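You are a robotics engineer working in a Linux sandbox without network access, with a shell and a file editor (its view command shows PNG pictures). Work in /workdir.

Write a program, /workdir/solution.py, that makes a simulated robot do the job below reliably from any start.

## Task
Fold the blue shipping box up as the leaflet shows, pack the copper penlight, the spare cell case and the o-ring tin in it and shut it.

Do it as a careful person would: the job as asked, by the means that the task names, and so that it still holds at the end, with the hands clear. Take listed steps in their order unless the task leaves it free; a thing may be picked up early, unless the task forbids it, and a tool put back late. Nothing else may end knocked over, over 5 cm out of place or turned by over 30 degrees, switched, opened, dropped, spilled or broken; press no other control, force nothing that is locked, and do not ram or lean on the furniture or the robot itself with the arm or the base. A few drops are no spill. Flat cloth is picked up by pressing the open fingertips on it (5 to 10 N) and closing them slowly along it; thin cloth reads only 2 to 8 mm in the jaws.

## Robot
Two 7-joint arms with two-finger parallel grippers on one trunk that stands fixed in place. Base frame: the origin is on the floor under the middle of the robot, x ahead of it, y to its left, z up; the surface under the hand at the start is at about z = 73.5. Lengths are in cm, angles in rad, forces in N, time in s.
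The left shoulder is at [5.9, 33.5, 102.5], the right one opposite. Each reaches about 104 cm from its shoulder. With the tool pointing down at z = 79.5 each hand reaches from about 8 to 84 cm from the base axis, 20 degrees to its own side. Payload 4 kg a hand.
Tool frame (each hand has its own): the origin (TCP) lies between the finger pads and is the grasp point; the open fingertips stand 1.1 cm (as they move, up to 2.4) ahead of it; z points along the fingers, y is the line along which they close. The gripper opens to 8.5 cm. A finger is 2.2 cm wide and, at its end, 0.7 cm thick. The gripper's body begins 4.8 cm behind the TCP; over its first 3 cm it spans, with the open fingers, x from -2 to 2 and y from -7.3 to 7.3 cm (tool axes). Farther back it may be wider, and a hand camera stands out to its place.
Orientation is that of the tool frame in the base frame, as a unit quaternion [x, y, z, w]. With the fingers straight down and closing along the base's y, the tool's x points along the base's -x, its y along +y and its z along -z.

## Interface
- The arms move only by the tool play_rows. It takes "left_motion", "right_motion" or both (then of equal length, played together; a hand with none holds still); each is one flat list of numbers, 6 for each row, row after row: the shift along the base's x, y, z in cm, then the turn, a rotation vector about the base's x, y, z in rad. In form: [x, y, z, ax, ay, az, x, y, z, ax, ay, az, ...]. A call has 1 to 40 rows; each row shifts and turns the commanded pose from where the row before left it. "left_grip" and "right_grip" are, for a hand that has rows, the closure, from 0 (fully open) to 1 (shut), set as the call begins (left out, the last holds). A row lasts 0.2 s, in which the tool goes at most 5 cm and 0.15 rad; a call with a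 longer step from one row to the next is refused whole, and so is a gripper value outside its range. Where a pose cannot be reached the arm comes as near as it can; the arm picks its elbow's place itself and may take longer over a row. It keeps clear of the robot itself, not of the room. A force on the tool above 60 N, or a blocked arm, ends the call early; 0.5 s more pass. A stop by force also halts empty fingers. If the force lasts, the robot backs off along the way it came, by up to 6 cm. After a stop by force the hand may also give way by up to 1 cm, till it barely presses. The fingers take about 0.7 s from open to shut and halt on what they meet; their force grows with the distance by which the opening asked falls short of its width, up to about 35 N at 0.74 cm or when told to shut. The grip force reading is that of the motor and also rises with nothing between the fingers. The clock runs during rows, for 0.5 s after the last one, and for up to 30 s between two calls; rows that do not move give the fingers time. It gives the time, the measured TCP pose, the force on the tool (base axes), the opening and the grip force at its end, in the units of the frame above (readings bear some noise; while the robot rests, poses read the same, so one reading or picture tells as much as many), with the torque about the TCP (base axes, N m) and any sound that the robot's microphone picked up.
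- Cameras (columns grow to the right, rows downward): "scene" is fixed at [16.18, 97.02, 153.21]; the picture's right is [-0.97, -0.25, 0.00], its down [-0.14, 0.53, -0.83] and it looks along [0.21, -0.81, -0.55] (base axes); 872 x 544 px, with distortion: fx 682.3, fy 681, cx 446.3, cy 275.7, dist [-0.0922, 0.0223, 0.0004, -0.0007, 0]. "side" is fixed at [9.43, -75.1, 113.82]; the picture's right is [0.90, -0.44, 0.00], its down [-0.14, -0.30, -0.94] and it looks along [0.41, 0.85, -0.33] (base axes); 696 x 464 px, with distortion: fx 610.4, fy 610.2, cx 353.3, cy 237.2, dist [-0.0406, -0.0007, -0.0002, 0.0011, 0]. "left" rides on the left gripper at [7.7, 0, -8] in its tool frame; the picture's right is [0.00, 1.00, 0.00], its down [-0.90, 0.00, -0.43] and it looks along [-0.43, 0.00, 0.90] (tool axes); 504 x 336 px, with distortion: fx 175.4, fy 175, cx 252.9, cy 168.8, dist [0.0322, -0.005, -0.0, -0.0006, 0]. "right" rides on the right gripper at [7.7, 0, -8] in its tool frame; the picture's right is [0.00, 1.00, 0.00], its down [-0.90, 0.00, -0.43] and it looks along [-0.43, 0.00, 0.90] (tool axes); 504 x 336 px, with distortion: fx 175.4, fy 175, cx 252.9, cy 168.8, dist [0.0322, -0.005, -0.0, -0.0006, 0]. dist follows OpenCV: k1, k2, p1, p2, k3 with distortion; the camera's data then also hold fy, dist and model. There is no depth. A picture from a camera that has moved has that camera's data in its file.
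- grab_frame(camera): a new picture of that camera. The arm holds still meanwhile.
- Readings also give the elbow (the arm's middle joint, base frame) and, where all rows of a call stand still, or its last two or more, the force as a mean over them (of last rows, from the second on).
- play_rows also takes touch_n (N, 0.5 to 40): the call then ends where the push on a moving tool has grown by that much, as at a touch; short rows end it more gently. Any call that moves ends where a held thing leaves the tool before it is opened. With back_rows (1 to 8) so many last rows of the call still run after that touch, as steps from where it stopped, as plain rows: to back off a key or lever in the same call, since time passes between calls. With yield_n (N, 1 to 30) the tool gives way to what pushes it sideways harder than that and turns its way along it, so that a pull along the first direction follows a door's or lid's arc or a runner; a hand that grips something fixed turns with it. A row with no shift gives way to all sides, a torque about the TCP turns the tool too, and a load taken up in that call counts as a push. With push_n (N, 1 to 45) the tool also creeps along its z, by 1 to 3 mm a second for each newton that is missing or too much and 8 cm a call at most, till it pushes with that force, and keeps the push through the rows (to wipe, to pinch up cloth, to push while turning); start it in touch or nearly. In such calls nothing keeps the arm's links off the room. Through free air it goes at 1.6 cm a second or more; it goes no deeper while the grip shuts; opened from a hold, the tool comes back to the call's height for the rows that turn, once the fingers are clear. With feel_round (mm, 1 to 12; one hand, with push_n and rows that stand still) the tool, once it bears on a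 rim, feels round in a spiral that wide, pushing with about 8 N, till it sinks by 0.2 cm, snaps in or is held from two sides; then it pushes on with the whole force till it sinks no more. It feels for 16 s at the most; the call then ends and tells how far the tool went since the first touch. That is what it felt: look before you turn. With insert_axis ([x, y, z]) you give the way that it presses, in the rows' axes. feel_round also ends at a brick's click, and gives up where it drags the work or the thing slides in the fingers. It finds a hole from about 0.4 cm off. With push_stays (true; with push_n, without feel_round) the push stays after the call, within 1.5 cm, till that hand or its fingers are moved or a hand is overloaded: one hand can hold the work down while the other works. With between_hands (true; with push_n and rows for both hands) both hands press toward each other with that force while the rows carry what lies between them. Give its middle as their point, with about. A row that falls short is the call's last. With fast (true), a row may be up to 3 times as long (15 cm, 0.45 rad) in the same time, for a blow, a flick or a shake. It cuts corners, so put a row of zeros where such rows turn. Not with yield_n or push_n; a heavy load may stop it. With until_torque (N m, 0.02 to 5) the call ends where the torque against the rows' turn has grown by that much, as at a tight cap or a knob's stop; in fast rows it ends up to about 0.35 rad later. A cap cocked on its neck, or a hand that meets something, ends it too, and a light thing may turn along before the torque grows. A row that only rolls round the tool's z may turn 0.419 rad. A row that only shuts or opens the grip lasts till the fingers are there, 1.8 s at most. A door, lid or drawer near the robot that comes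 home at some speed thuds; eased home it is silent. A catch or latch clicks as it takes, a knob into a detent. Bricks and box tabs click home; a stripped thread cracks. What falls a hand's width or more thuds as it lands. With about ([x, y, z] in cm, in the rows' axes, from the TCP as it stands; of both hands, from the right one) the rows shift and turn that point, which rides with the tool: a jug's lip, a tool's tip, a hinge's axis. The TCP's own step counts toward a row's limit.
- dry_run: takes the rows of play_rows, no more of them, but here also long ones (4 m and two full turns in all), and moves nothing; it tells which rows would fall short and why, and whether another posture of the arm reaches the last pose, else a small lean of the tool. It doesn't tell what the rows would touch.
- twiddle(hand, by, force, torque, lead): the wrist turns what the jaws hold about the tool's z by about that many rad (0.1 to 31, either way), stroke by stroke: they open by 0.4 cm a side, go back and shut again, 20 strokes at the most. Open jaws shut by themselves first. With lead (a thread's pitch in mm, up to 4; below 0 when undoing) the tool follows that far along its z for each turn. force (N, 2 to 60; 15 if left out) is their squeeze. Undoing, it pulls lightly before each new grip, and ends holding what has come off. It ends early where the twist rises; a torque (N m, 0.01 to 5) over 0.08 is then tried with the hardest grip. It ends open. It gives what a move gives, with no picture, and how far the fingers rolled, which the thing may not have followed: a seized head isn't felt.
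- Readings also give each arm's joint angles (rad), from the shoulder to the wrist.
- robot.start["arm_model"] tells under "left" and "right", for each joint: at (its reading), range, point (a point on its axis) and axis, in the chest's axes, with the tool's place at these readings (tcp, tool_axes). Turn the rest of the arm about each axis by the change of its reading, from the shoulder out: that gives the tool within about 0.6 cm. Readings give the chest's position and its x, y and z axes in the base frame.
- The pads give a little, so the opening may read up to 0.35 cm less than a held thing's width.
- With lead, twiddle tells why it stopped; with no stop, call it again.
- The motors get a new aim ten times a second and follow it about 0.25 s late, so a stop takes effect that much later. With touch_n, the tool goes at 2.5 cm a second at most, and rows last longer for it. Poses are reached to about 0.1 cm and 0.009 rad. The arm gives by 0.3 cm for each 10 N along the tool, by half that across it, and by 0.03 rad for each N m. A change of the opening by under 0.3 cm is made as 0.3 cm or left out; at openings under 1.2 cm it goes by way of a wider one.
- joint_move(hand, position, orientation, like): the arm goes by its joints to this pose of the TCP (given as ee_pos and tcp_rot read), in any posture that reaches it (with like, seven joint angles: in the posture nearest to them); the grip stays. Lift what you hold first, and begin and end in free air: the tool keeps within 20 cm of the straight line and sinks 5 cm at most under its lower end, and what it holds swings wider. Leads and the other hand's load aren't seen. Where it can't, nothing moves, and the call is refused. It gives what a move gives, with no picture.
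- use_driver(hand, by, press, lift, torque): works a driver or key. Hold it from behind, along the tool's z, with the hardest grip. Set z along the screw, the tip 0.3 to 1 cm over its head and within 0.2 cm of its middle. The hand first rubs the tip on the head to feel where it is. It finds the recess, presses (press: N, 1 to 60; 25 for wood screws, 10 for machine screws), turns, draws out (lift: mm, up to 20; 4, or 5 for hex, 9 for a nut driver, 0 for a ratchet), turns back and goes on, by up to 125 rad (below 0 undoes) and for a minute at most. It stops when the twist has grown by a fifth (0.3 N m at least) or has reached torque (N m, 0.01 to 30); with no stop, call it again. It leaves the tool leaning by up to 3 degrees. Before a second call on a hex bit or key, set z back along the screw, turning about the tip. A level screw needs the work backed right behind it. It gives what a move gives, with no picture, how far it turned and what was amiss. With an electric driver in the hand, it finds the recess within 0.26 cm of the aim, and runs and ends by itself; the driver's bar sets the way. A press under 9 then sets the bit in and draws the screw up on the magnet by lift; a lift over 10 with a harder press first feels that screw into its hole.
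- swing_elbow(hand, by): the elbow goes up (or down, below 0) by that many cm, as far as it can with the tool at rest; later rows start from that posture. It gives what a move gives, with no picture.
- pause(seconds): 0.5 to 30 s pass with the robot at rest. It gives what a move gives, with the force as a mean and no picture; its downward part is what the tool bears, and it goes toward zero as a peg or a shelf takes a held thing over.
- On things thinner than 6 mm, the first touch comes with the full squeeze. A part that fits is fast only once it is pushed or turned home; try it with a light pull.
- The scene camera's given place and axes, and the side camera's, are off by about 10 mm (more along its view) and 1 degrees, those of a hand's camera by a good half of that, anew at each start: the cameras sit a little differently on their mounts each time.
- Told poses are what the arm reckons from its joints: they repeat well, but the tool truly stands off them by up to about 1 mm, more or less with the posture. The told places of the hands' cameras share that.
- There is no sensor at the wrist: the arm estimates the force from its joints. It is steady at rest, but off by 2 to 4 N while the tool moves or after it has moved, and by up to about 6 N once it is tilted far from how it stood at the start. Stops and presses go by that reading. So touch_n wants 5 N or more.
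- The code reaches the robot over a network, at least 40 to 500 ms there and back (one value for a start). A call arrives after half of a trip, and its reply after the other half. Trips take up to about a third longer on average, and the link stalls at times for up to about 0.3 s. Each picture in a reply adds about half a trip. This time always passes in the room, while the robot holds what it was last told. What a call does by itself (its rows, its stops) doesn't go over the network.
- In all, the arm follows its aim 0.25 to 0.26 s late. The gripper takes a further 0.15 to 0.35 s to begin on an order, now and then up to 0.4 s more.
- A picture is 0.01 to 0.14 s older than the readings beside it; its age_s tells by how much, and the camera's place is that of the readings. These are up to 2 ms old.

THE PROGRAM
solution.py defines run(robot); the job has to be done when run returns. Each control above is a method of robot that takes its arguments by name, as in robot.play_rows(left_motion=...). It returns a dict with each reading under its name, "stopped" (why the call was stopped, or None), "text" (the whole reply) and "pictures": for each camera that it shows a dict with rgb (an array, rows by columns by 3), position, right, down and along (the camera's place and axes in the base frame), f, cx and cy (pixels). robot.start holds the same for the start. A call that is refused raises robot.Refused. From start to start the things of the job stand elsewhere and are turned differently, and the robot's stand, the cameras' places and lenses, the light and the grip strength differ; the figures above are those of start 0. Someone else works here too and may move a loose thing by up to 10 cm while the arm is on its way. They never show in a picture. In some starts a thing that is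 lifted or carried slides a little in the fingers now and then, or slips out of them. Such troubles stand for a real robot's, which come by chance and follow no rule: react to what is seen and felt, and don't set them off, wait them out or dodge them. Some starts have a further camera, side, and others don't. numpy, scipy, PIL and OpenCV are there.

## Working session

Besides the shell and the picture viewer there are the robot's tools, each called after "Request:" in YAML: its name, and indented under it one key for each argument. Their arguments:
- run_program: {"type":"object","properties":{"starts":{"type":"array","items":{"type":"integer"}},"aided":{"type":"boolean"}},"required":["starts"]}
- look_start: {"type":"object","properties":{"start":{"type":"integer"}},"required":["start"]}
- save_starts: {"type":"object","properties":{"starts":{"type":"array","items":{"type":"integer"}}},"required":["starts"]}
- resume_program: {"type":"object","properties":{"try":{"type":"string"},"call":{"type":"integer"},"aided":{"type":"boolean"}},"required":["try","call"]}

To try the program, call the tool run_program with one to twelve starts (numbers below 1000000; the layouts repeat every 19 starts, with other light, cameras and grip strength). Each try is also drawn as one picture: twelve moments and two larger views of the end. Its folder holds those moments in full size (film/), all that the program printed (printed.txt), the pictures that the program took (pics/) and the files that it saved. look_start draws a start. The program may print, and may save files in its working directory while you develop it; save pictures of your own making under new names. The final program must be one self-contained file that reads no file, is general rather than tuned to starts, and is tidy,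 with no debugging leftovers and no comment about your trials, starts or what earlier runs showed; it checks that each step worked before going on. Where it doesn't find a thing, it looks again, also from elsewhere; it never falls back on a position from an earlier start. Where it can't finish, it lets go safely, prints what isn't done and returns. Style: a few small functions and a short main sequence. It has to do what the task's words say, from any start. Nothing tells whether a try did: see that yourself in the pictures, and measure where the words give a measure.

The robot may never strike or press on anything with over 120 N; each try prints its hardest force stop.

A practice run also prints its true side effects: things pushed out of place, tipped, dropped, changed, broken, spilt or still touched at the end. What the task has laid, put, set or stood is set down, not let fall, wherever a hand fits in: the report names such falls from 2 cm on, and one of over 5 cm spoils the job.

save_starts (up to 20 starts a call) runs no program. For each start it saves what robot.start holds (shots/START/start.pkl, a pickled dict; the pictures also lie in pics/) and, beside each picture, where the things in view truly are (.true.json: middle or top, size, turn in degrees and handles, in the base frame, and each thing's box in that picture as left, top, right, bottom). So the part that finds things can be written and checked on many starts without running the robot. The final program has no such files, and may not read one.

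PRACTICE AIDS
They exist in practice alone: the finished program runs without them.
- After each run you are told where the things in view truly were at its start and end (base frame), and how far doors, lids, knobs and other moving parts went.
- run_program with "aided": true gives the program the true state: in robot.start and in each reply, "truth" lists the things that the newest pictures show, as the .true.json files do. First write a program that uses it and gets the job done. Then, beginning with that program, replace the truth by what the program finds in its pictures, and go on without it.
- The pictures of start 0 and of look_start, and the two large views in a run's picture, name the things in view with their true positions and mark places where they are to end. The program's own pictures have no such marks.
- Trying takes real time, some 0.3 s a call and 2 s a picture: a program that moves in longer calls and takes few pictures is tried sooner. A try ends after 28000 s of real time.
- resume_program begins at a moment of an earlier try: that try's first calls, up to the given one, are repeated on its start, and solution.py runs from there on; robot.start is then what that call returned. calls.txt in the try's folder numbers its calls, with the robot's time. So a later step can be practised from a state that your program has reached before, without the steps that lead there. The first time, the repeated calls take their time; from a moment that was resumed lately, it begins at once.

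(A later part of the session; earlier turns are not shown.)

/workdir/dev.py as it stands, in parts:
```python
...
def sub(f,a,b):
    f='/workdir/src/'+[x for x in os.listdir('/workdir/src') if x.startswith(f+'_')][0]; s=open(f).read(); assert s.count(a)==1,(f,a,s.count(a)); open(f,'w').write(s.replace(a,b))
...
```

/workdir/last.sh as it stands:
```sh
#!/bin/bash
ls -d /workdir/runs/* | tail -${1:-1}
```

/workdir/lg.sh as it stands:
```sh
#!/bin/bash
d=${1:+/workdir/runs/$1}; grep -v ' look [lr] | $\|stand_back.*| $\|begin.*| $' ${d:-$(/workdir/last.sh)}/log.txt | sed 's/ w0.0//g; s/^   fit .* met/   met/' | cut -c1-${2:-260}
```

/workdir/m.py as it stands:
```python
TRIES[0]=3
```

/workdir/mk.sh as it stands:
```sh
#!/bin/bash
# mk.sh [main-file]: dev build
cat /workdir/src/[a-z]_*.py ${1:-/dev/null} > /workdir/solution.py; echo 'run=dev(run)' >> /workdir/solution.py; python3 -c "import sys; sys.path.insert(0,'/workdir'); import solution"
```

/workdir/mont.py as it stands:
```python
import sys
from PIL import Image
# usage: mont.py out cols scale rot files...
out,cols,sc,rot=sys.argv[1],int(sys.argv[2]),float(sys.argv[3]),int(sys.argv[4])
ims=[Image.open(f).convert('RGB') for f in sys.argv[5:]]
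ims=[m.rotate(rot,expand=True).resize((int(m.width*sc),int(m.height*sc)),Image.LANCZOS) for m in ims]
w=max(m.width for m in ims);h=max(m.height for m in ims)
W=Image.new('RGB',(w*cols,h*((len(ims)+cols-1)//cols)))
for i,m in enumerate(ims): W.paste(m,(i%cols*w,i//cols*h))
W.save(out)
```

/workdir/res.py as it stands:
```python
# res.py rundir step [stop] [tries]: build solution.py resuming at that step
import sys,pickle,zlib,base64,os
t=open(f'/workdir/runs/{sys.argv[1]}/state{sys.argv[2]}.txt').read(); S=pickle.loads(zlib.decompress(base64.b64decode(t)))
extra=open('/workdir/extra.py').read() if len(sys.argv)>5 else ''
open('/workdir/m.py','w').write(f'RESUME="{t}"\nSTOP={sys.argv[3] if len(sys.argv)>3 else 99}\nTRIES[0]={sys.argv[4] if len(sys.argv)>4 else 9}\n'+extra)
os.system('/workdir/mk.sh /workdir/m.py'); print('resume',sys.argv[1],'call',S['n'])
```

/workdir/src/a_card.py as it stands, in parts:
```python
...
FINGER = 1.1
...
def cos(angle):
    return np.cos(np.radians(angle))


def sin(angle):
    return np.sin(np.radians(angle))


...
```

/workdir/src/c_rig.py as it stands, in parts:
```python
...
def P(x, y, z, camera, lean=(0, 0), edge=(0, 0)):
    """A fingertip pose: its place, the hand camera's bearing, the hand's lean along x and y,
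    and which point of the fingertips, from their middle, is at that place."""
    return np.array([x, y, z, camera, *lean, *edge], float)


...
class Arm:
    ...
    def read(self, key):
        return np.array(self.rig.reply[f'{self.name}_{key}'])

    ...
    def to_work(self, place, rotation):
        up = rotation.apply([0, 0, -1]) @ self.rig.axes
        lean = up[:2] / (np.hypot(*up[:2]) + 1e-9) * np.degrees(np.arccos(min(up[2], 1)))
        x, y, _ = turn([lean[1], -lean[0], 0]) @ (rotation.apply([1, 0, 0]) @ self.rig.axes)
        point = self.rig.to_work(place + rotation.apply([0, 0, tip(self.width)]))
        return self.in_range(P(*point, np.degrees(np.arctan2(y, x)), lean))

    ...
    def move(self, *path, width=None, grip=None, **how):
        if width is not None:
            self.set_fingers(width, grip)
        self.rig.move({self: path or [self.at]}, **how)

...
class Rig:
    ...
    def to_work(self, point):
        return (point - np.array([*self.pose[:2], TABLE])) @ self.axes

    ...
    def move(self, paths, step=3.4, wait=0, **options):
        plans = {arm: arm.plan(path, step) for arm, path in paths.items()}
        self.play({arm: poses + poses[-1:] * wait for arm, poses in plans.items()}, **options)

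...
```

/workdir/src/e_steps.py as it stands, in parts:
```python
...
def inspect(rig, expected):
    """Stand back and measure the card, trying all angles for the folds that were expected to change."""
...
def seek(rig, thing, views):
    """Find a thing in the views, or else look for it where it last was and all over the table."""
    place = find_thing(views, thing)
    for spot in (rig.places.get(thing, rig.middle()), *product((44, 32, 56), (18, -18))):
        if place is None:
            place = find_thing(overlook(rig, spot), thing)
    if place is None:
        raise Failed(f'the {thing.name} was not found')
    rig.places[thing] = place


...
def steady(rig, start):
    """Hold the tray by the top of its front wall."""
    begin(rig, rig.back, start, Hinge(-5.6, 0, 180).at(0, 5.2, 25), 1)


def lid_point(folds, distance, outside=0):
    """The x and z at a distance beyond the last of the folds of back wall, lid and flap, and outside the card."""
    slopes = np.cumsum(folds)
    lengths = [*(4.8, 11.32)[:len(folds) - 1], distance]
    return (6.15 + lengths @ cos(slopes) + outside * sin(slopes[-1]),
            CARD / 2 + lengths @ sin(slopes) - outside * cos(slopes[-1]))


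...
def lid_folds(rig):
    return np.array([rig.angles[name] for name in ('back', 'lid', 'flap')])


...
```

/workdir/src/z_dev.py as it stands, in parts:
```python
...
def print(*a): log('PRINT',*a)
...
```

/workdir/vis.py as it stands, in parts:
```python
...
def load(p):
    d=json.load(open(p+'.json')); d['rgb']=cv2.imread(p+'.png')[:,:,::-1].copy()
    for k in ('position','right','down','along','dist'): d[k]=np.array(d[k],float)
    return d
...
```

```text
truly, at the start (base frame, cm): blue shipping box middle [36.0, 1.1, 73.6], turned -93.0 degrees; copper penlight middle [52.0, 26.5, 74.5], turned -28.0 degrees; blue shipping box inside top [36.2, 1.1, 73.8], turned -93.0 degrees; spare cell case middle [53.7, -16.6, 74.4], turned 51.0 degrees; o-ring tin middle [25.7, -17.3, 74.4], turned -113.0 degrees; blue shipping box left lid wing middle [53.4, 10.7, 73.6], turned to 0.0 degrees (shut 90.0, open 0.0); blue shipping box left back ear middle [45.1, 12.2, 73.6], turned to 0.0 degrees (shut 90.0, open 0.0); blue shipping box lid middle [52.7, 0.3, 73.6], turned to -0.0 degrees (shut 90.0, open 0.0); blue shipping box left side middle [36.6, 12.7, 73.6], turned to 0.0 degrees (shut 90.0, open 0.0); leaflet middle [74.8, 3.8, 86.8], turned -88.0 degrees; blue shipping box back wall middle [44.6, 0.7, 73.6], turned to -0.0 degrees (shut 90.0, open 0.0); blue shipping box lid flap middle [60.2, -0.1, 73.6], turned to 0.0 degrees (shut 90.0, open 0.0); burnt board middle [50.5, -31.5, 74.9], turned -90.0 degrees; lamp thumb nut middle [41.5, -45.0, 82.3], turned -90.0 degrees; ribbed parts rest middle [40.0, -31.5, 74.1], turned -90.0 degrees; yellow fuse middle [45.5, 39.5, 75.6], turned -90.0 degrees
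truly, at the end (base frame, cm): blue shipping box middle [39.6, 14.7, 73.6], turned -180.0 degrees; copper penlight middle [37.7, 10.7, 74.8], turned 93.0 degrees; blue shipping box inside top [39.6, 14.5, 73.8], turned -180.0 degrees; spare cell case middle [36.2, 15.8, 74.7], turned 90.0 degrees; o-ring tin middle [44.5, 14.9, 74.7], turned -143.0 degrees; blue shipping box wall top middle [39.6, 20.5, 78.5], turned to 87.9 degrees (shut 90.0, open 0.0); blue shipping box lid middle [39.6, 14.0, 78.1], turned to 95.5 degrees (shut 90.0, open 0.0); blue shipping box inner wall middle [39.6, 20.1, 76.1], turned to 91.3 degrees (shut 90.0, open 0.0); blue shipping box front wall middle [39.6, 20.9, 76.1], turned to 89.4 degrees (shut 90.0, open 0.0); blue shipping box lid flap middle [39.6, 19.7, 75.9], turned to 84.1 degrees (shut 90.0, open 0.0); blue shipping box right front ear middle [33.4, 20.5, 76.1], turned to 89.6 degrees (shut 90.0, open 0.0); blue shipping box left front ear middle [45.8, 20.5, 76.0], turned to 89.6 degrees (shut 90.0, open 0.0); blue shipping box right lid wing middle [31.0, 14.1, 76.4], turned to 92.9 degrees (shut 90.0, open 0.0); blue shipping box left lid wing middle [48.2, 14.2, 76.4], turned to 92.6 degrees (shut 90.0, open 0.0); blue shipping box right side middle [30.5, 14.7, 76.1], turned to 90.0 degrees (shut 90.0, open 0.0); blue shipping box left side middle [48.7, 14.7, 76.1], turned to 90.1 degrees (shut 90.0, open 0.0)
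truly, parts that move: blue shipping box left lid wing turns from 90 (shut) to 0 (open) degrees: 0 at the start, 0 to 163.5 on the way, 92.6 at the end; blue shipping box left back ear turns from 90 (shut) to 0 (open) degrees: 0 at the start, -21.8 to 157.8 on the way, 86.1 at the end; blue shipping box lid turns from 90 (shut) to 0 (open) degrees: -0 at the start, -0.2 to 95.5 on the way, 95.5 at the end; blue shipping box left side turns from 90 (shut) to 0 (open) degrees: 0 at the start, 0 to 143.9 on the way, 90.1 at the end; blue shipping box back wall turns from 90 (shut) to 0 (open) degrees: -0 at the start, -0.4 to 90.6 on the way, 87.6 at the end; blue shipping box lid flap turns from 90 (shut) to 0 (open) degrees: 0 at the start, 0 to 120.8 on the way, 84.1 at the end; blue shipping box left front ear turns from 90 (shut) to 0 (open) degrees: -0 at the start, -21.9 to 159.8 on the way, 89.6 at the end; blue shipping box front wall turns from 90 (shut) to 0 (open) degrees: -0 at the start, -0.1 to 92 on the way, 89.4 at the end

start 256: the program ran to its end; ended at 908 s after 328 calls; force stops 0; side effects: none; picture: runs/090_start256/film.png
truly, at the start (base frame, cm): blue shipping box middle [48.8, 2.3, 73.6], turned -72.0 degrees; copper penlight middle [53.4, 26.4, 74.5], turned -86.0 degrees; blue shipping box inside top [49.0, 2.3, 73.8], turned -72.0 degrees; spare cell case middle [64.1, -13.0, 74.4], turned 112.0 degrees; o-ring tin middle [50.8, -17.8, 74.4], turned 175.0 degrees; blue shipping box left back ear middle [53.4, 15.9, 73.6], turned to 0.0 degrees (shut 90.0, open 0.0); blue shipping box left side middle [45.3, 13.3, 73.6], turned to 0.0 degrees (shut 90.0, open 0.0); blue shipping box left lid wing middle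 [61.7, 17.4, 73.6], turned to 0.0 degrees (shut 90.0, open 0.0); ribbed parts rest middle [55.0, -31.5, 74.1], turned -90.0 degrees; lamp thumb nut middle [56.5, -45.0, 82.3], turned -90.0 degrees; pack cell middle [47.6, 40.8, 77.1], turned -90.0 degrees; pack cell middle [43.4, 40.8, 77.1], turned -90.0 degrees; blue shipping box right front ear middle [44.0, -11.4, 73.6], turned to -0.0 degrees (shut 90.0, open 0.0); blue shipping box left front ear middle [36.9, 10.6, 73.6], turned to -0.0 degrees (shut 90.0, open 0.0); blue shipping box back wall middle [57.0, 4.9, 73.6], turned to -0.0 degrees (shut 90.0, open 0.0); blue shipping box right side middle [52.3, -8.7, 73.6], turned to 0.0 degrees (shut 90.0, open 0.0)
truly, at the end (base frame, cm): blue shipping box middle [47.1, -6.9, 73.6], turned -1.0 degrees; copper penlight middle [70.0, 26.2, 74.5], turned -133.0 degrees; blue shipping box inside top [47.1, -6.8, 73.8], turned -1.0 degrees; spare cell case middle [72.5, -16.4, 74.4], turned 142.0 degrees; o-ring tin middle [62.2, -19.4, 74.4], turned -139.0 degrees; blue shipping box lid flap middle [47.4, 9.6, 87.7], turned to 32.7 degrees (shut 90.0, open 0.0); blue shipping box wall top middle [46.9, -12.8, 78.5], turned to 87.6 degrees (shut 90.0, open 0.0); blue shipping box lid middle [47.3, 6.4, 81.1], turned to 20.0 degrees (shut 90.0, open 0.0); blue shipping box left lid wing middle [38.7, 5.2, 82.3], turned to 94.8 degrees (shut 90.0, open 0.0); blue shipping box right lid wing middle [55.9, 4.9, 82.3], turned to 91.7 degrees (shut 90.0, open 0.0); blue shipping box inner wall middle [46.9, -12.4, 76.1], turned to 91.5 degrees (shut 90.0, open 0.0); blue shipping box front wall middle [46.9, -13.1, 76.1], turned to 89.4 degrees (shut 90.0, open 0.0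); blue shipping box right front ear middle [53.2, -12.9, 76.0], turned to 89.6 degrees (shut 90.0, open 0.0); blue shipping box left front ear middle [40.7, -12.7, 76.0], turned to 89.6 degrees (shut 90.0, open 0.0); blue shipping box right side middle [56.2, -7.1, 76.1], turned to 90.2 degrees (shut 90.0, open 0.0); blue shipping box left side middle [37.9, -6.8, 76.1], turned to 90.1 degrees (shut 90.0, open 0.0)
truly, parts that move: blue shipping box left back ear turns from 90 (shut) to 0 (open) degrees: 0 at the start, -9.4 to 158.1 on the way, 86.4 at the end; blue shipping box left side turns from 90 (shut) to 0 (open) degrees: 0 at the start, 0 to 139.1 on the way, 90.1 at the end; blue shipping box left lid wing turns from 90 (shut) to 0 (open) degrees: 0 at the start, 0 to 167.2 on the way, 94.8 at the end; blue shipping box right front ear turns from 90 (shut) to 0 (open) degrees: -0 at the start, -18.3 to 157.4 on the way, 89.6 at the end; blue shipping box left front ear turns from 90 (shut) to 0 (open) degrees: -0 at the start, -9.4 to 158.9 on the way, 89.6 at the end; blue shipping box back wall turns from 90 (shut) to 0 (open) degrees: -0 at the start, -0.8 to 46.6 on the way, 36.3 at the end; blue shipping box right side turns from 90 (shut) to 0 (open) degrees: 0 at the start, 0 to 142.6 on the way, 90.2 at the end; blue shipping box front wall turns from 90 (shut) to 0 (open) degrees: -0 at the start, -0.1 to 91.7 on the way, 89.4 at the end
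The box is not packed and shut: could not fold the lid flap
```

```bash
cd /workdir; ls runs/090_start253/pics | grep png | tr '\n' ' ' | sed 's/.png//g; s/_left/l/g; s/_right/r/g'; echo; echo; ls runs/090_start256/pics | grep png | tail -22 | tr '\n' ' '; sed -n 10,50p runs/090_start253/calls.txt | awk '{printf "%s:%s:%s ", $1,$2,substr($4,1,1)}'
```

```text
000l 000r 000_scene 000_side 003l 004r 010l 011r 018l 019r 024l 038l 042r 056r 064l 077l 078r 084l 092l 093r 098r 110l 111r 117l 124l 125r 129l 136l 137r 142r 149l 150r 154r 160l 161r 165l 174l 175r 179l 217l 218r 221r 230r 241l 242r 246r 258l 259r 262r 274l 275r 280r 289l 290r 295l 306l 309l 311l 313r 315l 317r 320l 324r 327l 328r 333l 337l 339l 341r 343l 345r 348l 351r 355l 356r 361l 365l 367l 369r 371l 373r 376l 379r 382l 383r 389l 393l 395l 397r 399l 401r 404l 407r 410l 411r 

265_left.png 273_left.png 284_left.png 285_right.png 289_left.png 301_left.png 302_right.png 305_left.png 317_left.png 318_right.png 322_left.png 332_left.png 333_right.png 337_left.png 347_left.png 348_right.png 352_left.png 362_left.png 363_right.png 367_left.png 377_left.png 378_right.png 10:23.3:j 11:24.2:p 12:29.6:j 13:31.6:p 14:31.8:g 15:32.2:g 16:38.2:j 17:40.1:p 18:41.9:p 19:42.1:g 20:43.5:p 21:46.1:p 22:47.4:p 23:49.1:p 24:50.1:p 25:52.0:p 26:53.7:p 27:55.1:p 28:57.2:p 29:58.7:p 30:59.0:g 31:60.8:p 32:62.5:p 33:62.7:g 34:64.2:p 35:66.7:p 36:68.0:p 37:70.2:p 38:71.2:p 39:73.7:p 40:75.5:p 41:76.8:p 42:78.5:p 43:80.0:p 44:80.3:g 45:81.8:p 46:88.1:j 47:89.5:p 48:97.7:j 49:100.6:p 50:100.8:g 
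```

View /workdir/runs/090_start253/film.png

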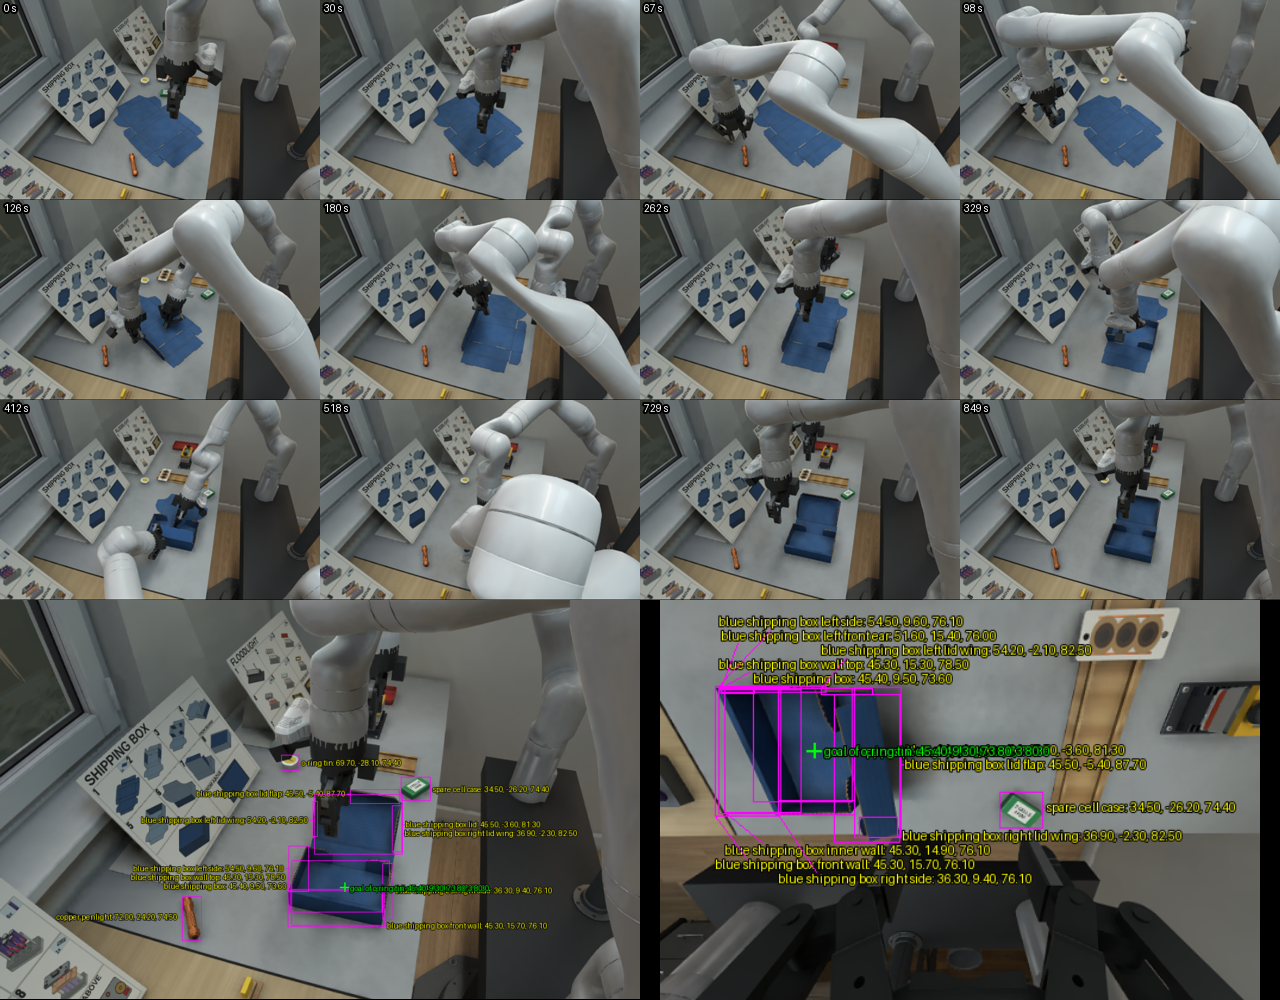

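```bash
cd /workdir && python3 mont.py /tmp/m.png 3 0.85 0 runs/090_start253/pics/{295_left,306_left,320_left}.png runs/090_start256/pics/{317_left,318_right,322_left,332_left,333_right,337_left}.png; cat t31.py; sed -n '/step 12/,/step 13/p' runs/089_start245/log.txt | grep -v look | sed 's/ w0.0//g' | cut -c1-170;  grep -h -B1 'step 12' runs/08[59]*/log.txt | grep err
```

```text
from dev import *
import sys
run=sys.argv[1]; n=int(sys.argv[2])
S=[(s,p) for s,p in run_shots(run) if s['n'] in (n-1,n)]
views=[view_of(s,p) for s,p in S]; s=S[-1][0]
class R(Rig):
    def __init__(r): r.arms=[None,None]; r.heard='click'; r.angles=dict(s['angles']); r.mirror=s['mirror']; r.set_frame(s['pose'])
    def set_frame(r,pose,m=None): r.pose=np.array(pose,float)
    def hover(r,*a): pass
rig=R(); rig.arms=[]
if len(sys.argv)>4: rig.angles.update(eval(sys.argv[4]))
import dev
dev.stand_back=lambda r:0; dev.observe=lambda r:views
f0=dev.fit_outline
def f(*a):
    v,q=f0(*a); print('fit',v.round(),round(q,2)); return v,q
dev.fit_outline=f
t=time.time(); dev.inspect(rig,eval(sys.argv[3])); print({k:round(rig.angles[k]) for k in ('back','lid','flap')},round(time.time()-t,1),'s')
== step 12 call 247 fold the lid flap
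[248] 718s begin b:25.11,0.38,26.30 F 1,1,0 w5.0 e8 | box 0.1,-0.1 0
[249] 724s begin f:-4.87,0.09,26.01 F -3,-1,-1 e7 | 
[250] 726s begin b:14.36,-0.04,19.82 F 2,-0,-0 e10 f:-5.64,-0.06,19.92 F -2,-1,-0 e14 | 
[252] 729s begin b:14.38,-0.01,18.83 F 2,-1,0 e10 f:-5.63,-0.01,6.40 F -3,-3,-2 e20 | 
[253] 730s begin f:-5.50,0.02,5.17 F -8,-0,24 e21 | 
[254] 738s fold_flap b:11.07,-0.01,12.60 F 3,-0,4 e11 (oth -8,-0,24) | LID=28 FLAP=122
[255] 740s fold_flap b:12.05,0.03,16.27 F 0,-0,-1 e10 (oth -7,-0,25) | LID=20 FLAP=69
[256] 743s stand_back b:24.88,0.09,19.99 F 0,-1,-0 e9 f:-5.24,-0.14,19.97 F -2,0,-2 e7 | box 0.2,-0.1 -1
[257] 748s inspect b:24.87,0.17,19.97 F 1,-0,0 e10 | 
[258] 754s inspect f:-5.15,-0.15,19.99 F -0,-1,-0 e8 | 
[259] 755s inspect b:24.89,0.08,26.00 F 1,1,-0 e9 f:-5.12,-0.09,26.02 F -3,-1,-1 e7 | 
   fit 43.30,-11.93,89.33 91,95,85,85,90,91,39,71,99,94 met 0.94
   err 0.13,-0.20 -0.3 BW 39/43 FLAP 71/69
== step 13 call 261 pack the copper penlight
   err 0.10,0.02 0.3 BW 41/44 fW 95/95
   err 0.14,-0.00 -0.5 BW 43/42 fW 95/92
   err 0.19,0.10 -0.1 BW 40/43 fW 93/92
   err 0.22,-0.17 -0.4 BW 40/42 fW 94/95
   err 0.10,-0.12 0.5 BW 45/43 fW 96/94
```

View /tmp/m.png

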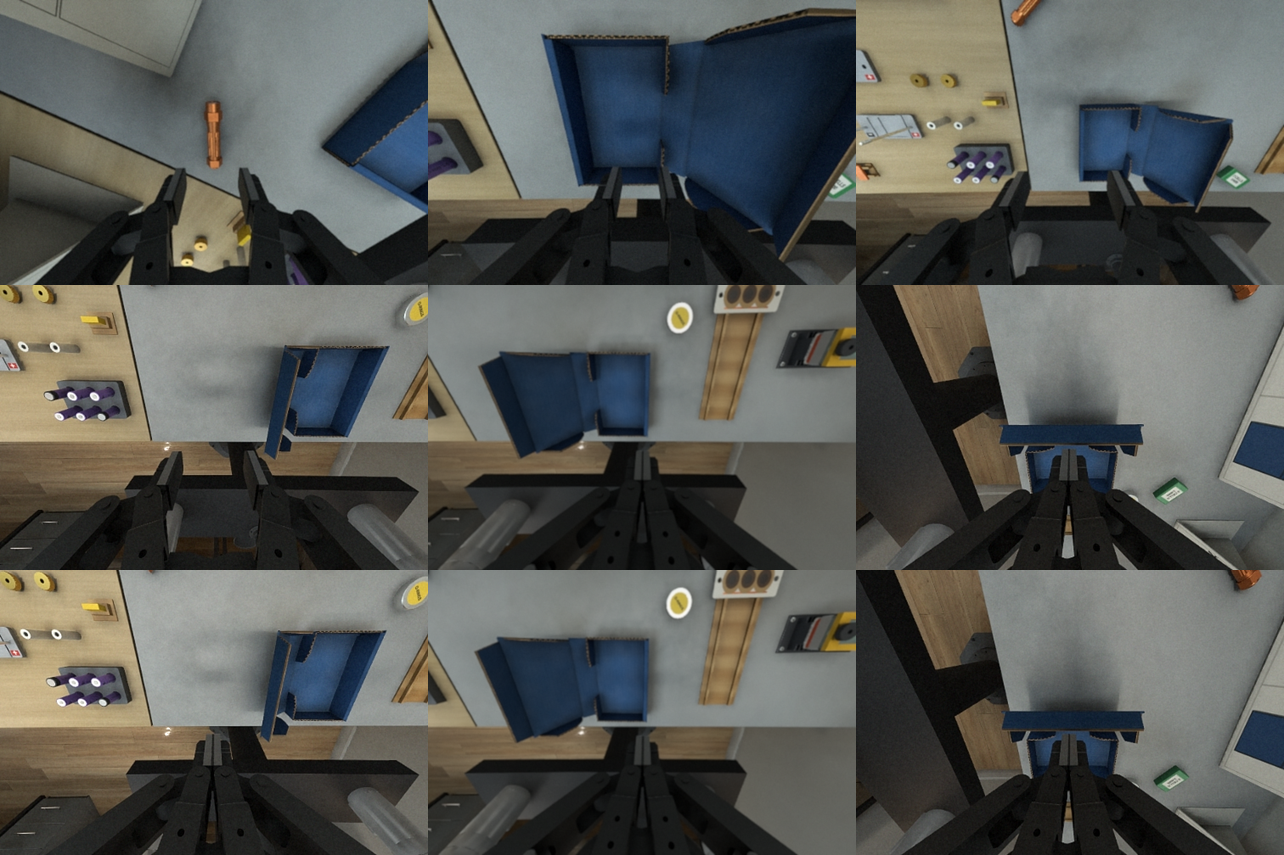

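```bash
cd /workdir; for r in runs/08[59]*; do grep -h 'raise_back_wall' $r/log.txt | sed 's/ w0.0//g' | cut -c1-150; done; grep -h -B1 'step 10' runs/08[59]*/log.txt | grep err;  grep -h -B2 'step 12' runs/08[59]*/log.txt | grep fit; python3 - <<'EOF'
import json,numpy as np
for n in (322,337,352,367):
    d=json.load(open(f'/workdir/runs/090_start256/pics/{n}_left.json'))
    p,r,dn,a=[np.array(d[k]) for k in ('position','right','down','along')]
    x=-0.9*dn-0.43*a; z=-0.43*dn+0.9*a
    print(n,(p-7.7*x+10.4*z).round(1))
EOF
```

```text
[211] 532s raise_back_wall b:-4.58,0.18,13.44 F 0,-1,5 e5 (oth -2,1,31) | LID=42 FLAP=48
[212] 536s raise_back_wall b:-4.56,0.18,13.41 F 0,-1,5 e5 (oth -2,1,31) | 
[213] 540s raise_back_wall b:19.12,0.21,13.29 F -2,-0,3 e15 (oth -2,1,31) | LID=21 FLAP=38
[194] 513s raise_back_wall (oth -3,2,21) b:-4.58,0.11,13.39 F -0,-2,4 e8 | LID=42 FLAP=48
[195] 516s raise_back_wall (oth -2,2,21) b:-4.55,0.11,13.38 F -0,-2,4 e8 | 
[196] 520s raise_back_wall (oth -3,2,21) b:19.09,0.19,13.26 F -1,-1,0 e18 | LID=21 FLAP=37
[193] 499s raise_back_wall b:-4.55,0.06,13.41 F -4,-2,2 e5 (oth -4,-0,31) | LID=42 FLAP=50
[194] 502s raise_back_wall b:-4.52,0.06,13.37 F -3,-2,1 e5 (oth -4,-1,30) | 
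[195] 506s raise_back_wall b:19.07,-0.01,13.30 F -2,-1,-3 e17 (oth -5,-1,30) | LID=21 FLAP=38
[192] 477s raise_back_wall (oth -1,2,26) b:-4.61,-0.03,13.43 F -2,-2,2 e6 | LID=41 FLAP=50
[193] 480s raise_back_wall (oth -1,1,26) b:-4.59,-0.03,13.43 F -1,-2,2 e6 | 
[194] 484s raise_back_wall (oth -1,1,26) b:19.05,-0.04,13.36 F -1,0,0 e14 | LID=20 FLAP=39
[209] 581s raise_back_wall b:-4.58,-0.03,13.38 F 1,-1,3 e8 (oth -5,-0,24) | LID=42 FLAP=53
[210] 585s raise_back_wall b:-4.60,-0.02,13.35 F 1,-1,3 e8 (oth -5,-1,23) | 
[211] 590s raise_back_wall b:19.02,-0.10,13.35 F 1,-2,0 e17 (oth -5,-1,23) | LID=21 FLAP=40
   err 0.12,0.01 -0.2 BW 42/-0 LID 25/20 FLAP 38/38
   err 0.05,0.23 0.5 BW 48/-0 LID 18/21 FLAP 40/37
   err 0.17,0.00 0.3 BW 42/-0 LID 24/21 FLAP 38/38
   err 0.17,-0.11 0.4 BW 42/-0 LID 22/20 FLAP 43/39
   err 0.17,-0.12 0.1 BW 47/-0 LID 18/20 FLAP 42/40
   fit 41.02,-21.20,90.70 92,93,84,84,86,92,41,29,98,95 met 0.96
   fit 51.10,4.34,269.50 91,94,83,83,91,91,43,36,96,95 met 0.93
   fit 41.90,-21.69,90.11 91,93,83,84,90,91,40,31,96,93 met 0.97
   fit 43.02,9.42,271.35 91,93,83,83,90,86,40,32,98,94 met 0.93
   fit 43.38,-12.00,89.52 91,94,84,84,91,93,45,34,99,96 met 0.90
322 [47.1  8.  92.9]
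337 [47.   8.8 92.7]
352 [47.1  9.1 92.5]
367 [47.1  9.6 92.4]
```

```bash
cd /workdir && cat res2.py extra_pose.py; awk '$1>=254 && $1<=290 {printf "%s:%s:%s ", $1,$2,substr($4,1,1)}' runs/090_start256/calls.txt
```

```text
# res2.py rundir step call mirror x y heading [tries] [x]: resume build for a run of the final program (state from replayed survey + truth)
from t20 import *
import zlib,base64
run,step,call,mirror=sys.argv[1],*map(int,sys.argv[2:5])
view,v,places,free,M,F=replay_survey(run)
A={('side',1):91,('side',-1):91,**{('ear',s,e):88 for s in(1,-1) for e in(1,-1)},**LOCKED_WALL}
if step>10: A|={('wing',1):93,('wing',-1):93}
if step>11: A|={'flap':78}
if step>12: A|={'back':44,'lid':24}
S=dict(step=step,n=call,angles=A,free=free,heard='click',places=list(places.values()),mounts=[M['left'],M['right']],widths=[3.2,5.8],pose=list(map(float,sys.argv[5:8])),mirror=mirror)
open(f'/workdir/runs/{run}/state{step}.txt','w').write(base64.b64encode(zlib.compress(pickle.dumps(S))).decode())
_s2=survey
def survey(rig):
    _s2(rig); rig.look(); T=rig.robot.T; b=T['box']
    rig.set_frame([*b['centre'][:2],b['yaw']+90]); rig.set_frame([*rig.to_base(np.array([.17,0,0]))[:2],rig.pose[2]])
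    for t in THINGS: rig.places[t]=np.array([*T[t.name]['centre'][:2],T[t.name]['yaw']+90])
    inspect(rig,{'back':44,'lid':24})
254:674.9:p 255:675.1:g 256:675.5:g 257:688.9:j 258:690.7:p 259:691.0:g 260:692.6:p 261:693.8:p 262:695.5:p 263:698.7:p 264:706.7:p 265:709.2:p 266:711.0:p 267:713.9:p 268:723.9:j 269:725.4:p 270:725.7:g 271:726.1:g 272:733.3:j 273:738.7:j 274:741.3:p 275:741.5:g 276:743.6:p 277:745.1:p 278:752.9:p 279:755.6:p 280:758.9:p 281:764.2:j 282:769.6:j 283:771.0:p 284:771.3:g 285:771.7:g 286:778.7:j 287:784.2:j 288:786.7:p 289:787.0:g 290:789.8:p 
```

```bash
cd /workdir && python3 - <<'EOF'
s=open('res2.py').read()
s=s.replace("if step>11: A|={'flap':78}\nif step>12: A|={'back':44,'lid':24}","if step>9: A|={'back':42,'lid':23,'flap':33 if step<13 else 70}").replace("widths=[3.2,5.8]","widths=[5,0]")
open('res2.py','w').write(s)
EOF
python3 res2.py 090_start256 12 271 1 47.1 -7.4 89 | tail -2
cat > extra.py <<'EOF'
_s2=survey
def survey(rig):
    _s2(rig); inspect(rig,{('wing',-1):92,'back':42})
def fold_flap(rig):
    def pose(folds):
        (x, z), slope = lid_point(folds, 2.95), min(sum(folds), 180)
        return P(x + FINGER * cos(slope) + 0.25, 0, z + FINGER * sin(slope), 0)+D
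    D=0
    rest = lid_folds(rig)
    D=P(*rig.to_work(np.array([47.1,8.0,90.7])),0)-pose(rest); log('rest',rest,'D',D[:3])
    path = [pose((rest[0] - 6, rest[1] + 8, angle)) for angle in np.linspace(rest[2] + 12, 132, 8)]
    steady(rig, pose(rest) + P(0, 0, 1.2, 0))
    for p in [pose(rest) - P(0, 0, 0.4, 0), *path]:
        rig.back.move(p, step=0.5)
    rig.back.move(*path[:1:-1], step=1)
EOF
python3 res.py 090_start256 12 12 1 x
```

```text
resume 090_start256 call 271
```

Request:
resume_program:
  try: "090_start256"
  call: 271
  aided: true

```text
start 256: the program ran to its end; ended at 779 s after 26 calls; force stops 0; side effects: none; picture: runs/091_start256/film.png
truly, at the start (base frame, cm): blue shipping box middle [48.8, 2.3, 73.6], turned -72.0 degrees; copper penlight middle [53.4, 26.4, 74.5], turned -86.0 degrees; blue shipping box inside top [49.0, 2.3, 73.8], turned -72.0 degrees; spare cell case middle [64.1, -13.0, 74.4], turned 112.0 degrees; o-ring tin middle [50.8, -17.8, 74.4], turned 175.0 degrees; blue shipping box left back ear middle [53.4, 15.9, 73.6], turned to 0.0 degrees (shut 90.0, open 0.0); blue shipping box left side middle [45.3, 13.3, 73.6], turned to 0.0 degrees (shut 90.0, open 0.0); blue shipping box left lid wing middle [61.7, 17.4, 73.6], turned to 0.0 degrees (shut 90.0, open 0.0); ribbed parts rest middle [55.0, -31.5, 74.1], turned -90.0 degrees; lamp thumb nut middle [56.5, -45.0, 82.3], turned -90.0 degrees; pack cell middle [47.6, 40.8, 77.1], turned -90.0 degrees; pack cell middle [43.4, 40.8, 77.1], turned -90.0 degrees; blue shipping box right front ear middle [44.0, -11.4, 73.6], turned to -0.0 degrees (shut 90.0, open 0.0); blue shipping box left front ear middle [36.9, 10.6, 73.6],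 turned to -0.0 degrees (shut 90.0, open 0.0); blue shipping box back wall middle [57.0, 4.9, 73.6], turned to -0.0 degrees (shut 90.0, open 0.0); blue shipping box right side middle [52.3, -8.7, 73.6], turned to 0.0 degrees (shut 90.0, open 0.0)
truly, at the end (base frame, cm): blue shipping box middle [47.1, -7.1, 73.6], turned -1.0 degrees; copper penlight middle [70.0, 26.2, 74.5], turned -133.0 degrees; blue shipping box inside top [47.1, -7.0, 73.8], turned -1.0 degrees; spare cell case middle [72.5, -16.4, 74.4], turned 142.0 degrees; o-ring tin middle [62.2, -19.4, 74.4], turned -139.0 degrees; blue shipping box lid flap middle [47.3, 8.5, 88.3], turned to 32.8 degrees (shut 90.0, open 0.0); blue shipping box wall top middle [47.0, -13.0, 78.5], turned to 88.4 degrees (shut 90.0, open 0.0); blue shipping box lid middle [47.3, 5.7, 81.5], turned to 20.7 degrees (shut 90.0, open 0.0); blue shipping box left lid wing middle [38.7, 4.4, 82.6], turned to 94.8 degrees (shut 90.0, open 0.0); blue shipping box right lid wing middle [55.9, 4.2, 82.6], turned to 91.7 degrees (shut 90.0, open 0.0); blue shipping box inner wall middle [47.0, -12.6, 76.1], turned to 90.8 degrees (shut 90.0, open 0.0); blue shipping box front wall middle [47.0, -13.3, 76.1], turned to 89.4 degrees (shut 90.0, open 0.0); blue shipping box right front ear middle [53.2, -13.1, 76.0], turned to 89.6 degrees (shut 90.0, open 0.0); blue shipping box left front ear middle [40.8, -12.9, 76.0], turned to 89.6 degrees (shut 90.0, open 0.0); blue shipping box right side middle [56.2, -7.3, 76.1], turned to 90.2 degrees (shut 90.0, open 0.0); blue shipping box left side middle [37.9, -7.0, 76.1], turned to 90.1 degrees (shut 90.0, open 0.0)
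truly, parts that move: blue shipping box left back ear turns from 90 (shut) to 0 (open) degrees: 0 at the start, -9.4 to 158.1 on the way, 86.4 at the end; blue shipping box left side turns from 90 (shut) to 0 (open) degrees: 0 at the start, 0 to 139.1 on the way, 90.1 at the end; blue shipping box left lid wing turns from 90 (shut) to 0 (open) degrees: 0 at the start, 0 to 167.2 on the way, 94.8 at the end; blue shipping box right front ear turns from 90 (shut) to 0 (open) degrees: -0 at the start, -18.3 to 157.4 on the way, 89.6 at the end; blue shipping box left front ear turns from 90 (shut) to 0 (open) degrees: -0 at the start, -9.4 to 158.9 on the way, 89.6 at the end; blue shipping box back wall turns from 90 (shut) to 0 (open) degrees: -0 at the start, -0.8 to 46.6 on the way, 39.8 at the end; blue shipping box right side turns from 90 (shut) to 0 (open) degrees: 0 at the start, 0 to 142.6 on the way, 90.2 at the end; blue shipping box front wall turns from 90 (shut) to 0 (open) degrees: -0 at the start, -0.1 to 91.7 on the way, 89.4 at the end
```

```bash
cd /workdir; ./lg.sh "" 200
```

```text
[272] 728s stand_back b:24.79,0.27,20.04 F -0,-0,1 w5.1 e10 f:-5.17,-0.21,19.95 F -0,0,2 e10 | box 0.2,0.0 0 FW=89 TOP=89 IW=90 LID=21 FLAP=33 nS=90 nEf=90 nW=95 fS=90 fEf=90 fW=92
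[273] 729s inspect b:24.82,0.22,26.08 F -2,-2,1 w5.1 e9 f:-5.15,-0.24,26.00 F -1,2,1 e10 | 
   find o-ring tin 62.12,-19.50,90.00 true [62.2, -19.4, 74.4] -49.0 0
   met 0.91
   err 0.09,-0.26 0.1 fW 92/92 BW 38/-1
== step 12 call 275 fold the lid flap
rest [38.19 23.   32.01] D [-0.11  0.03  0.12]
[276] 737s begin b:24.68,0.05,26.33 F -1,-0,2 w5.1 e8 | box 0.1,-0.3 0
[278] 746s begin b:15.37,-0.01,19.41 F 0,-0,3 e10 f:-5.58,-0.02,19.40 F -1,3,1 e17 | BW=40
[282] 752s fold_flap b:15.30,-0.06,16.86 F -1,-1,2 e10 (oth -4,1,25) | FLAP=35
[283] 754s fold_flap b:14.22,0.04,16.76 F 1,0,3 e10 (oth -4,1,25) | FLAP=33
[284] 755s fold_flap b:13.37,0.01,16.48 F 0,-0,2 e10 (oth -4,1,25) | 
[285] 756s fold_flap b:12.67,-0.01,15.96 F -1,-1,1 e10 (oth -4,1,25) | 
[286] 757s fold_flap b:12.09,0.02,15.29 F -1,-2,2 e10 (oth -4,1,25) | 
[287] 758s fold_flap b:11.65,0.01,14.51 F -0,-1,0 e10 (oth -4,1,25) | 
[288] 760s fold_flap b:11.38,0.08,13.60 F 2,-1,0 e10 (oth -4,1,25) | 
[289] 761s fold_flap b:11.40,0.02,12.74 F -0,-2,1 e10 (oth -4,1,25) | 
[290] 762s fold_flap b:11.49,0.00,12.17 F -0,-1,2 e10 (oth -4,1,25) | 
[291] 764s fold_flap b:12.72,0.00,15.94 F -0,0,2 e10 (oth -4,1,25) | 
[293] 772s inspect b:24.84,0.30,20.04 F 0,-1,1 e11 | 
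[294] 777s inspect f:-5.16,-0.34,20.01 F 1,0,2 e10 | 
[295] 778s inspect b:24.89,0.25,25.93 F 1,-1,1 e9 f:-5.18,-0.36,26.05 F 1,-2,2 e9 | 
   met 0.92
   err 0.14,-0.21 -0.0 BW 37/40 FLAP 32/33
END no more tries
```

```bash
cd /workdir && python3 - <<'EOF'
from dev import sub
sub('e',"""    path = [pose((rest[0] - 6, rest[1] + 8, angle)) for angle in np.linspace(rest[2] + 12, 132, 8)]
    steady(rig, pose(rest) + P(0, 0, 1.2, 0))
    rig.back.move(pose(rest) - P(0, 0, 0.4, 0), *path, step=0.5, wait=15)
    rig.back.move(*path[:1:-1], step=1)
""","""    path = [pose(folds) for folds in np.linspace(rest + [-8, 2, 26], [*rest[:2] + [-6, 8], 132], 8)]
    steady(rig, pose(rest) + P(0, 0, 1.2, 0))
    rig.back.move(*path, step=0.5, wait=15)
    rig.back.move(*path[:1:-1], pose(rest), step=1)
""")
sub('d',"product((44, 32, 56), (18, -18))","product((44, 32, 56, 68), (18, -18))") if 'product((44' in open('src/d_find.py').read() else sub('e',"product((44, 32, 56), (18, -18))","product((44, 32, 56, 68), (18, -18))")
EOF
cat > fl.sh <<'EOF'
#!/bin/bash
# fl.sh dx dz [stop]: resume build of the flap step with an aiming error
cat > extra.py <<EOT
_s2=survey
def survey(rig):
    _s2(rig); inspect(rig,{('wing',-1):92,'back':42})
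_ff=fold_flap; _lp=lid_point
def fold_flap(rig):
    global lid_point
    lid_point=lambda *a: np.add(_lp(*a),($1,$2))
    try: _ff(rig)
    finally: lid_point=_lp
EOT
python3 res.py 090_start256 12 ${3:-12} 1 x
EOF
chmod +x fl.sh; ./fl.sh -0.7 0.7
```

```text
resume 090_start256 call 271
```

Request:
resume_program:
  try: "090_start256"
  call: 271
  aided: true

```text
start 256: the program ran to its end; ended at 776 s after 18 calls; force stops 0; side effects: none; picture: runs/092_start256/film.png
truly, at the start (base frame, cm): blue shipping box middle [48.8, 2.3, 73.6], turned -72.0 degrees; copper penlight middle [53.4, 26.4, 74.5], turned -86.0 degrees; blue shipping box inside top [49.0, 2.3, 73.8], turned -72.0 degrees; spare cell case middle [64.1, -13.0, 74.4], turned 112.0 degrees; o-ring tin middle [50.8, -17.8, 74.4], turned 175.0 degrees; blue shipping box left back ear middle [53.4, 15.9, 73.6], turned to 0.0 degrees (shut 90.0, open 0.0); blue shipping box left side middle [45.3, 13.3, 73.6], turned to 0.0 degrees (shut 90.0, open 0.0); blue shipping box left lid wing middle [61.7, 17.4, 73.6], turned to 0.0 degrees (shut 90.0, open 0.0); ribbed parts rest middle [55.0, -31.5, 74.1], turned -90.0 degrees; lamp thumb nut middle [56.5, -45.0, 82.3], turned -90.0 degrees; pack cell middle [47.6, 40.8, 77.1], turned -90.0 degrees; pack cell middle [43.4, 40.8, 77.1], turned -90.0 degrees; blue shipping box right front ear middle [44.0, -11.4, 73.6], turned to -0.0 degrees (shut 90.0, open 0.0); blue shipping box left front ear middle [36.9, 10.6, 73.6], turned to -0.0 degrees (shut 90.0, open 0.0); blue shipping box back wall middle [57.0, 4.9, 73.6], turned to -0.0 degrees (shut 90.0, open 0.0); blue shipping box right side middle [52.3,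 -8.7, 73.6], turned to 0.0 degrees (shut 90.0, open 0.0)
truly, at the end (base frame, cm): blue shipping box middle [47.0, -7.1, 73.6], turned -1.0 degrees; copper penlight middle [70.0, 26.2, 74.5], turned -133.0 degrees; blue shipping box inside top [47.0, -6.9, 73.8], turned -1.0 degrees; spare cell case middle [72.5, -16.4, 74.4], turned 142.0 degrees; o-ring tin middle [62.2, -19.4, 74.4], turned -139.0 degrees; blue shipping box lid flap middle [47.3, 9.2, 87.9], turned to 32.7 degrees (shut 90.0, open 0.0); blue shipping box wall top middle [46.9, -12.9, 78.5], turned to 88.4 degrees (shut 90.0, open 0.0); blue shipping box lid middle [47.2, 6.1, 81.2], turned to 20.3 degrees (shut 90.0, open 0.0); blue shipping box left lid wing middle [38.7, 4.9, 82.4], turned to 94.8 degrees (shut 90.0, open 0.0); blue shipping box right lid wing middle [55.9, 4.6, 82.4], turned to 91.7 degrees (shut 90.0, open 0.0); blue shipping box inner wall middle [46.9, -12.5, 76.1], turned to 90.8 degrees (shut 90.0, open 0.0); blue shipping box front wall middle [46.9, -13.2, 76.1], turned to 89.4 degrees (shut 90.0, open 0.0); blue shipping box right front ear middle [53.1, -13.0, 76.0], turned to 89.6 degrees (shut 90.0, open 0.0); blue shipping box right side middle [56.1, -7.2, 76.1], turned to 90.2 degrees (shut 90.0, open 0.0); blue shipping box left side middle [37.8, -6.9, 76.1], turned to 90.1 degrees (shut 90.0, open 0.0); blue shipping box right back ear middle [53.6, -1.2, 76.0], turned to 86.0 degrees (shut 90.0, open 0.0)
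truly, parts that move: blue shipping box left back ear turns from 90 (shut) to 0 (open) degrees: 0 at the start, 0 to 86.4 on the way, 86.3 at the end; blue shipping box left side turns from 90 (shut) to 0 (open) degrees: 0 at the start, 0 to 90.2 on the way, 90.1 at the end; blue shipping box left lid wing turns from 90 (shut) to 0 (open) degrees: 0 at the start, 0 to 94.8 on the way, 94.8 at the end; blue shipping box right front ear turns from 90 (shut) to 0 (open) degrees: -0 at the start, -0 to 89.6 on the way, 89.6 at the end; blue shipping box left front ear turns from 90 (shut) to 0 (open) degrees: -0 at the start, -0 to -0 on the way, -0 at the end; blue shipping box back wall turns from 90 (shut) to 0 (open) degrees: -0 at the start, -0 to 39.8 on the way, 36.3 at the end; blue shipping box right side turns from 90 (shut) to 0 (open) degrees: 0 at the start, 0 to 90.2 on the way, 90.2 at the end; blue shipping box lid flap turns from 90 (shut) to 0 (open) degrees: 32.8 at the start, 32.7 to 32.8 on the way, 32.7 at the end
```

```bash
cd /workdir && ./lg.sh "" 200 | grep 'fold_flap\|err\|PRINT\|Error'; ./fl.sh 0.7 -0.7
```

```text
   err 0.11,-0.26 0.1 fW 93/92 BW 38/-1
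[282] 758s fold_flap b:10.97,-0.01,12.79 F -0,-1,2 e10 (oth -4,2,27) | BW=36
[283] 761s fold_flap b:14.70,0.06,17.75 F -0,-2,1 e10 (oth -4,2,26) | 
   err 0.06,-0.23 0.4 BW 34/36 FLAP 32/33
resume 090_start256 call 271
```

Request:
resume_program:
  try: "090_start256"
  call: 271
  aided: true

```text
start 256: the program ran to its end; ended at 775 s after 18 calls; force stops 0; side effects: none; picture: runs/093_start256/film.png
truly, at the start (base frame, cm): blue shipping box middle [48.8, 2.3, 73.6], turned -72.0 degrees; copper penlight middle [53.4, 26.4, 74.5], turned -86.0 degrees; blue shipping box inside top [49.0, 2.3, 73.8], turned -72.0 degrees; spare cell case middle [64.1, -13.0, 74.4], turned 112.0 degrees; o-ring tin middle [50.8, -17.8, 74.4], turned 175.0 degrees; blue shipping box left back ear middle [53.4, 15.9, 73.6], turned to 0.0 degrees (shut 90.0, open 0.0); blue shipping box left side middle [45.3, 13.3, 73.6], turned to 0.0 degrees (shut 90.0, open 0.0); blue shipping box left lid wing middle [61.7, 17.4, 73.6], turned to 0.0 degrees (shut 90.0, open 0.0); ribbed parts rest middle [55.0, -31.5, 74.1], turned -90.0 degrees; lamp thumb nut middle [56.5, -45.0, 82.3], turned -90.0 degrees; pack cell middle [47.6, 40.8, 77.1], turned -90.0 degrees; pack cell middle [43.4, 40.8, 77.1], turned -90.0 degrees; blue shipping box right front ear middle [44.0, -11.4, 73.6], turned to -0.0 degrees (shut 90.0, open 0.0); blue shipping box left front ear middle [36.9, 10.6, 73.6], turned to -0.0 degrees (shut 90.0, open 0.0); blue shipping box back wall middle [57.0, 4.9, 73.6], turned to -0.0 degrees (shut 90.0, open 0.0); blue shipping box right side middle [52.3, -8.7, 73.6], turned to 0.0 degrees (shut 90.0, open 0.0)
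truly, at the end (base frame, cm): blue shipping box middle [47.1, -7.2, 73.6], turned -1.0 degrees; copper penlight middle [70.0, 26.2, 74.5], turned -133.0 degrees; blue shipping box inside top [47.1, -7.0, 73.8], turned -1.0 degrees; spare cell case middle [72.5, -16.4, 74.4], turned 142.0 degrees; o-ring tin middle [62.2, -19.4, 74.4], turned -139.0 degrees; blue shipping box lid flap middle [47.3, 9.6, 87.6], turned to 32.2 degrees (shut 90.0, open 0.0); blue shipping box wall top middle [47.0, -13.0, 78.5], turned to 88.4 degrees (shut 90.0, open 0.0); blue shipping box lid middle [47.3, 6.2, 81.0], turned to 19.0 degrees (shut 90.0, open 0.0); blue shipping box left lid wing middle [38.7, 5.1, 82.3], turned to 94.8 degrees (shut 90.0, open 0.0); blue shipping box right lid wing middle [55.9, 4.8, 82.3], turned to 91.7 degrees (shut 90.0, open 0.0); blue shipping box inner wall middle [47.0, -12.6, 76.1], turned to 90.7 degrees (shut 90.0, open 0.0); blue shipping box front wall middle [47.0, -13.3, 76.1], turned to 89.4 degrees (shut 90.0, open 0.0); blue shipping box right front ear middle [53.2, -13.1, 76.0], turned to 89.6 degrees (shut 90.0, open 0.0); blue shipping box right side middle [56.2, -7.3, 76.1], turned to 90.2 degrees (shut 90.0, open 0.0); blue shipping box left side middle [37.9, -7.0, 76.1], turned to 90.1 degrees (shut 90.0, open 0.0); blue shipping box right back ear middle [53.6, -1.2, 76.0], turned to 85.9 degrees (shut 90.0, open 0.0)
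truly, parts that move: blue shipping box left back ear turns from 90 (shut) to 0 (open) degrees: 0 at the start, 0 to 86.4 on the way, 86.3 at the end; blue shipping box left side turns from 90 (shut) to 0 (open) degrees: 0 at the start, 0 to 90.2 on the way, 90.1 at the end; blue shipping box left lid wing turns from 90 (shut) to 0 (open) degrees: 0 at the start, 0 to 94.8 on the way, 94.8 at the end; blue shipping box right front ear turns from 90 (shut) to 0 (open) degrees: -0 at the start, -0 to 89.6 on the way, 89.6 at the end; blue shipping box left front ear turns from 90 (shut) to 0 (open) degrees: -0 at the start, -0 to -0 on the way, -0 at the end; blue shipping box back wall turns from 90 (shut) to 0 (open) degrees: -0 at the start, -0 to 39.8 on the way, 35 at the end; blue shipping box right side turns from 90 (shut) to 0 (open) degrees: 0 at the start, 0 to 90.2 on the way, 90.2 at the end; blue shipping box lid flap turns from 90 (shut) to 0 (open) degrees: 32.8 at the start, 32.2 to 32.8 on the way, 32.2 at the end
```

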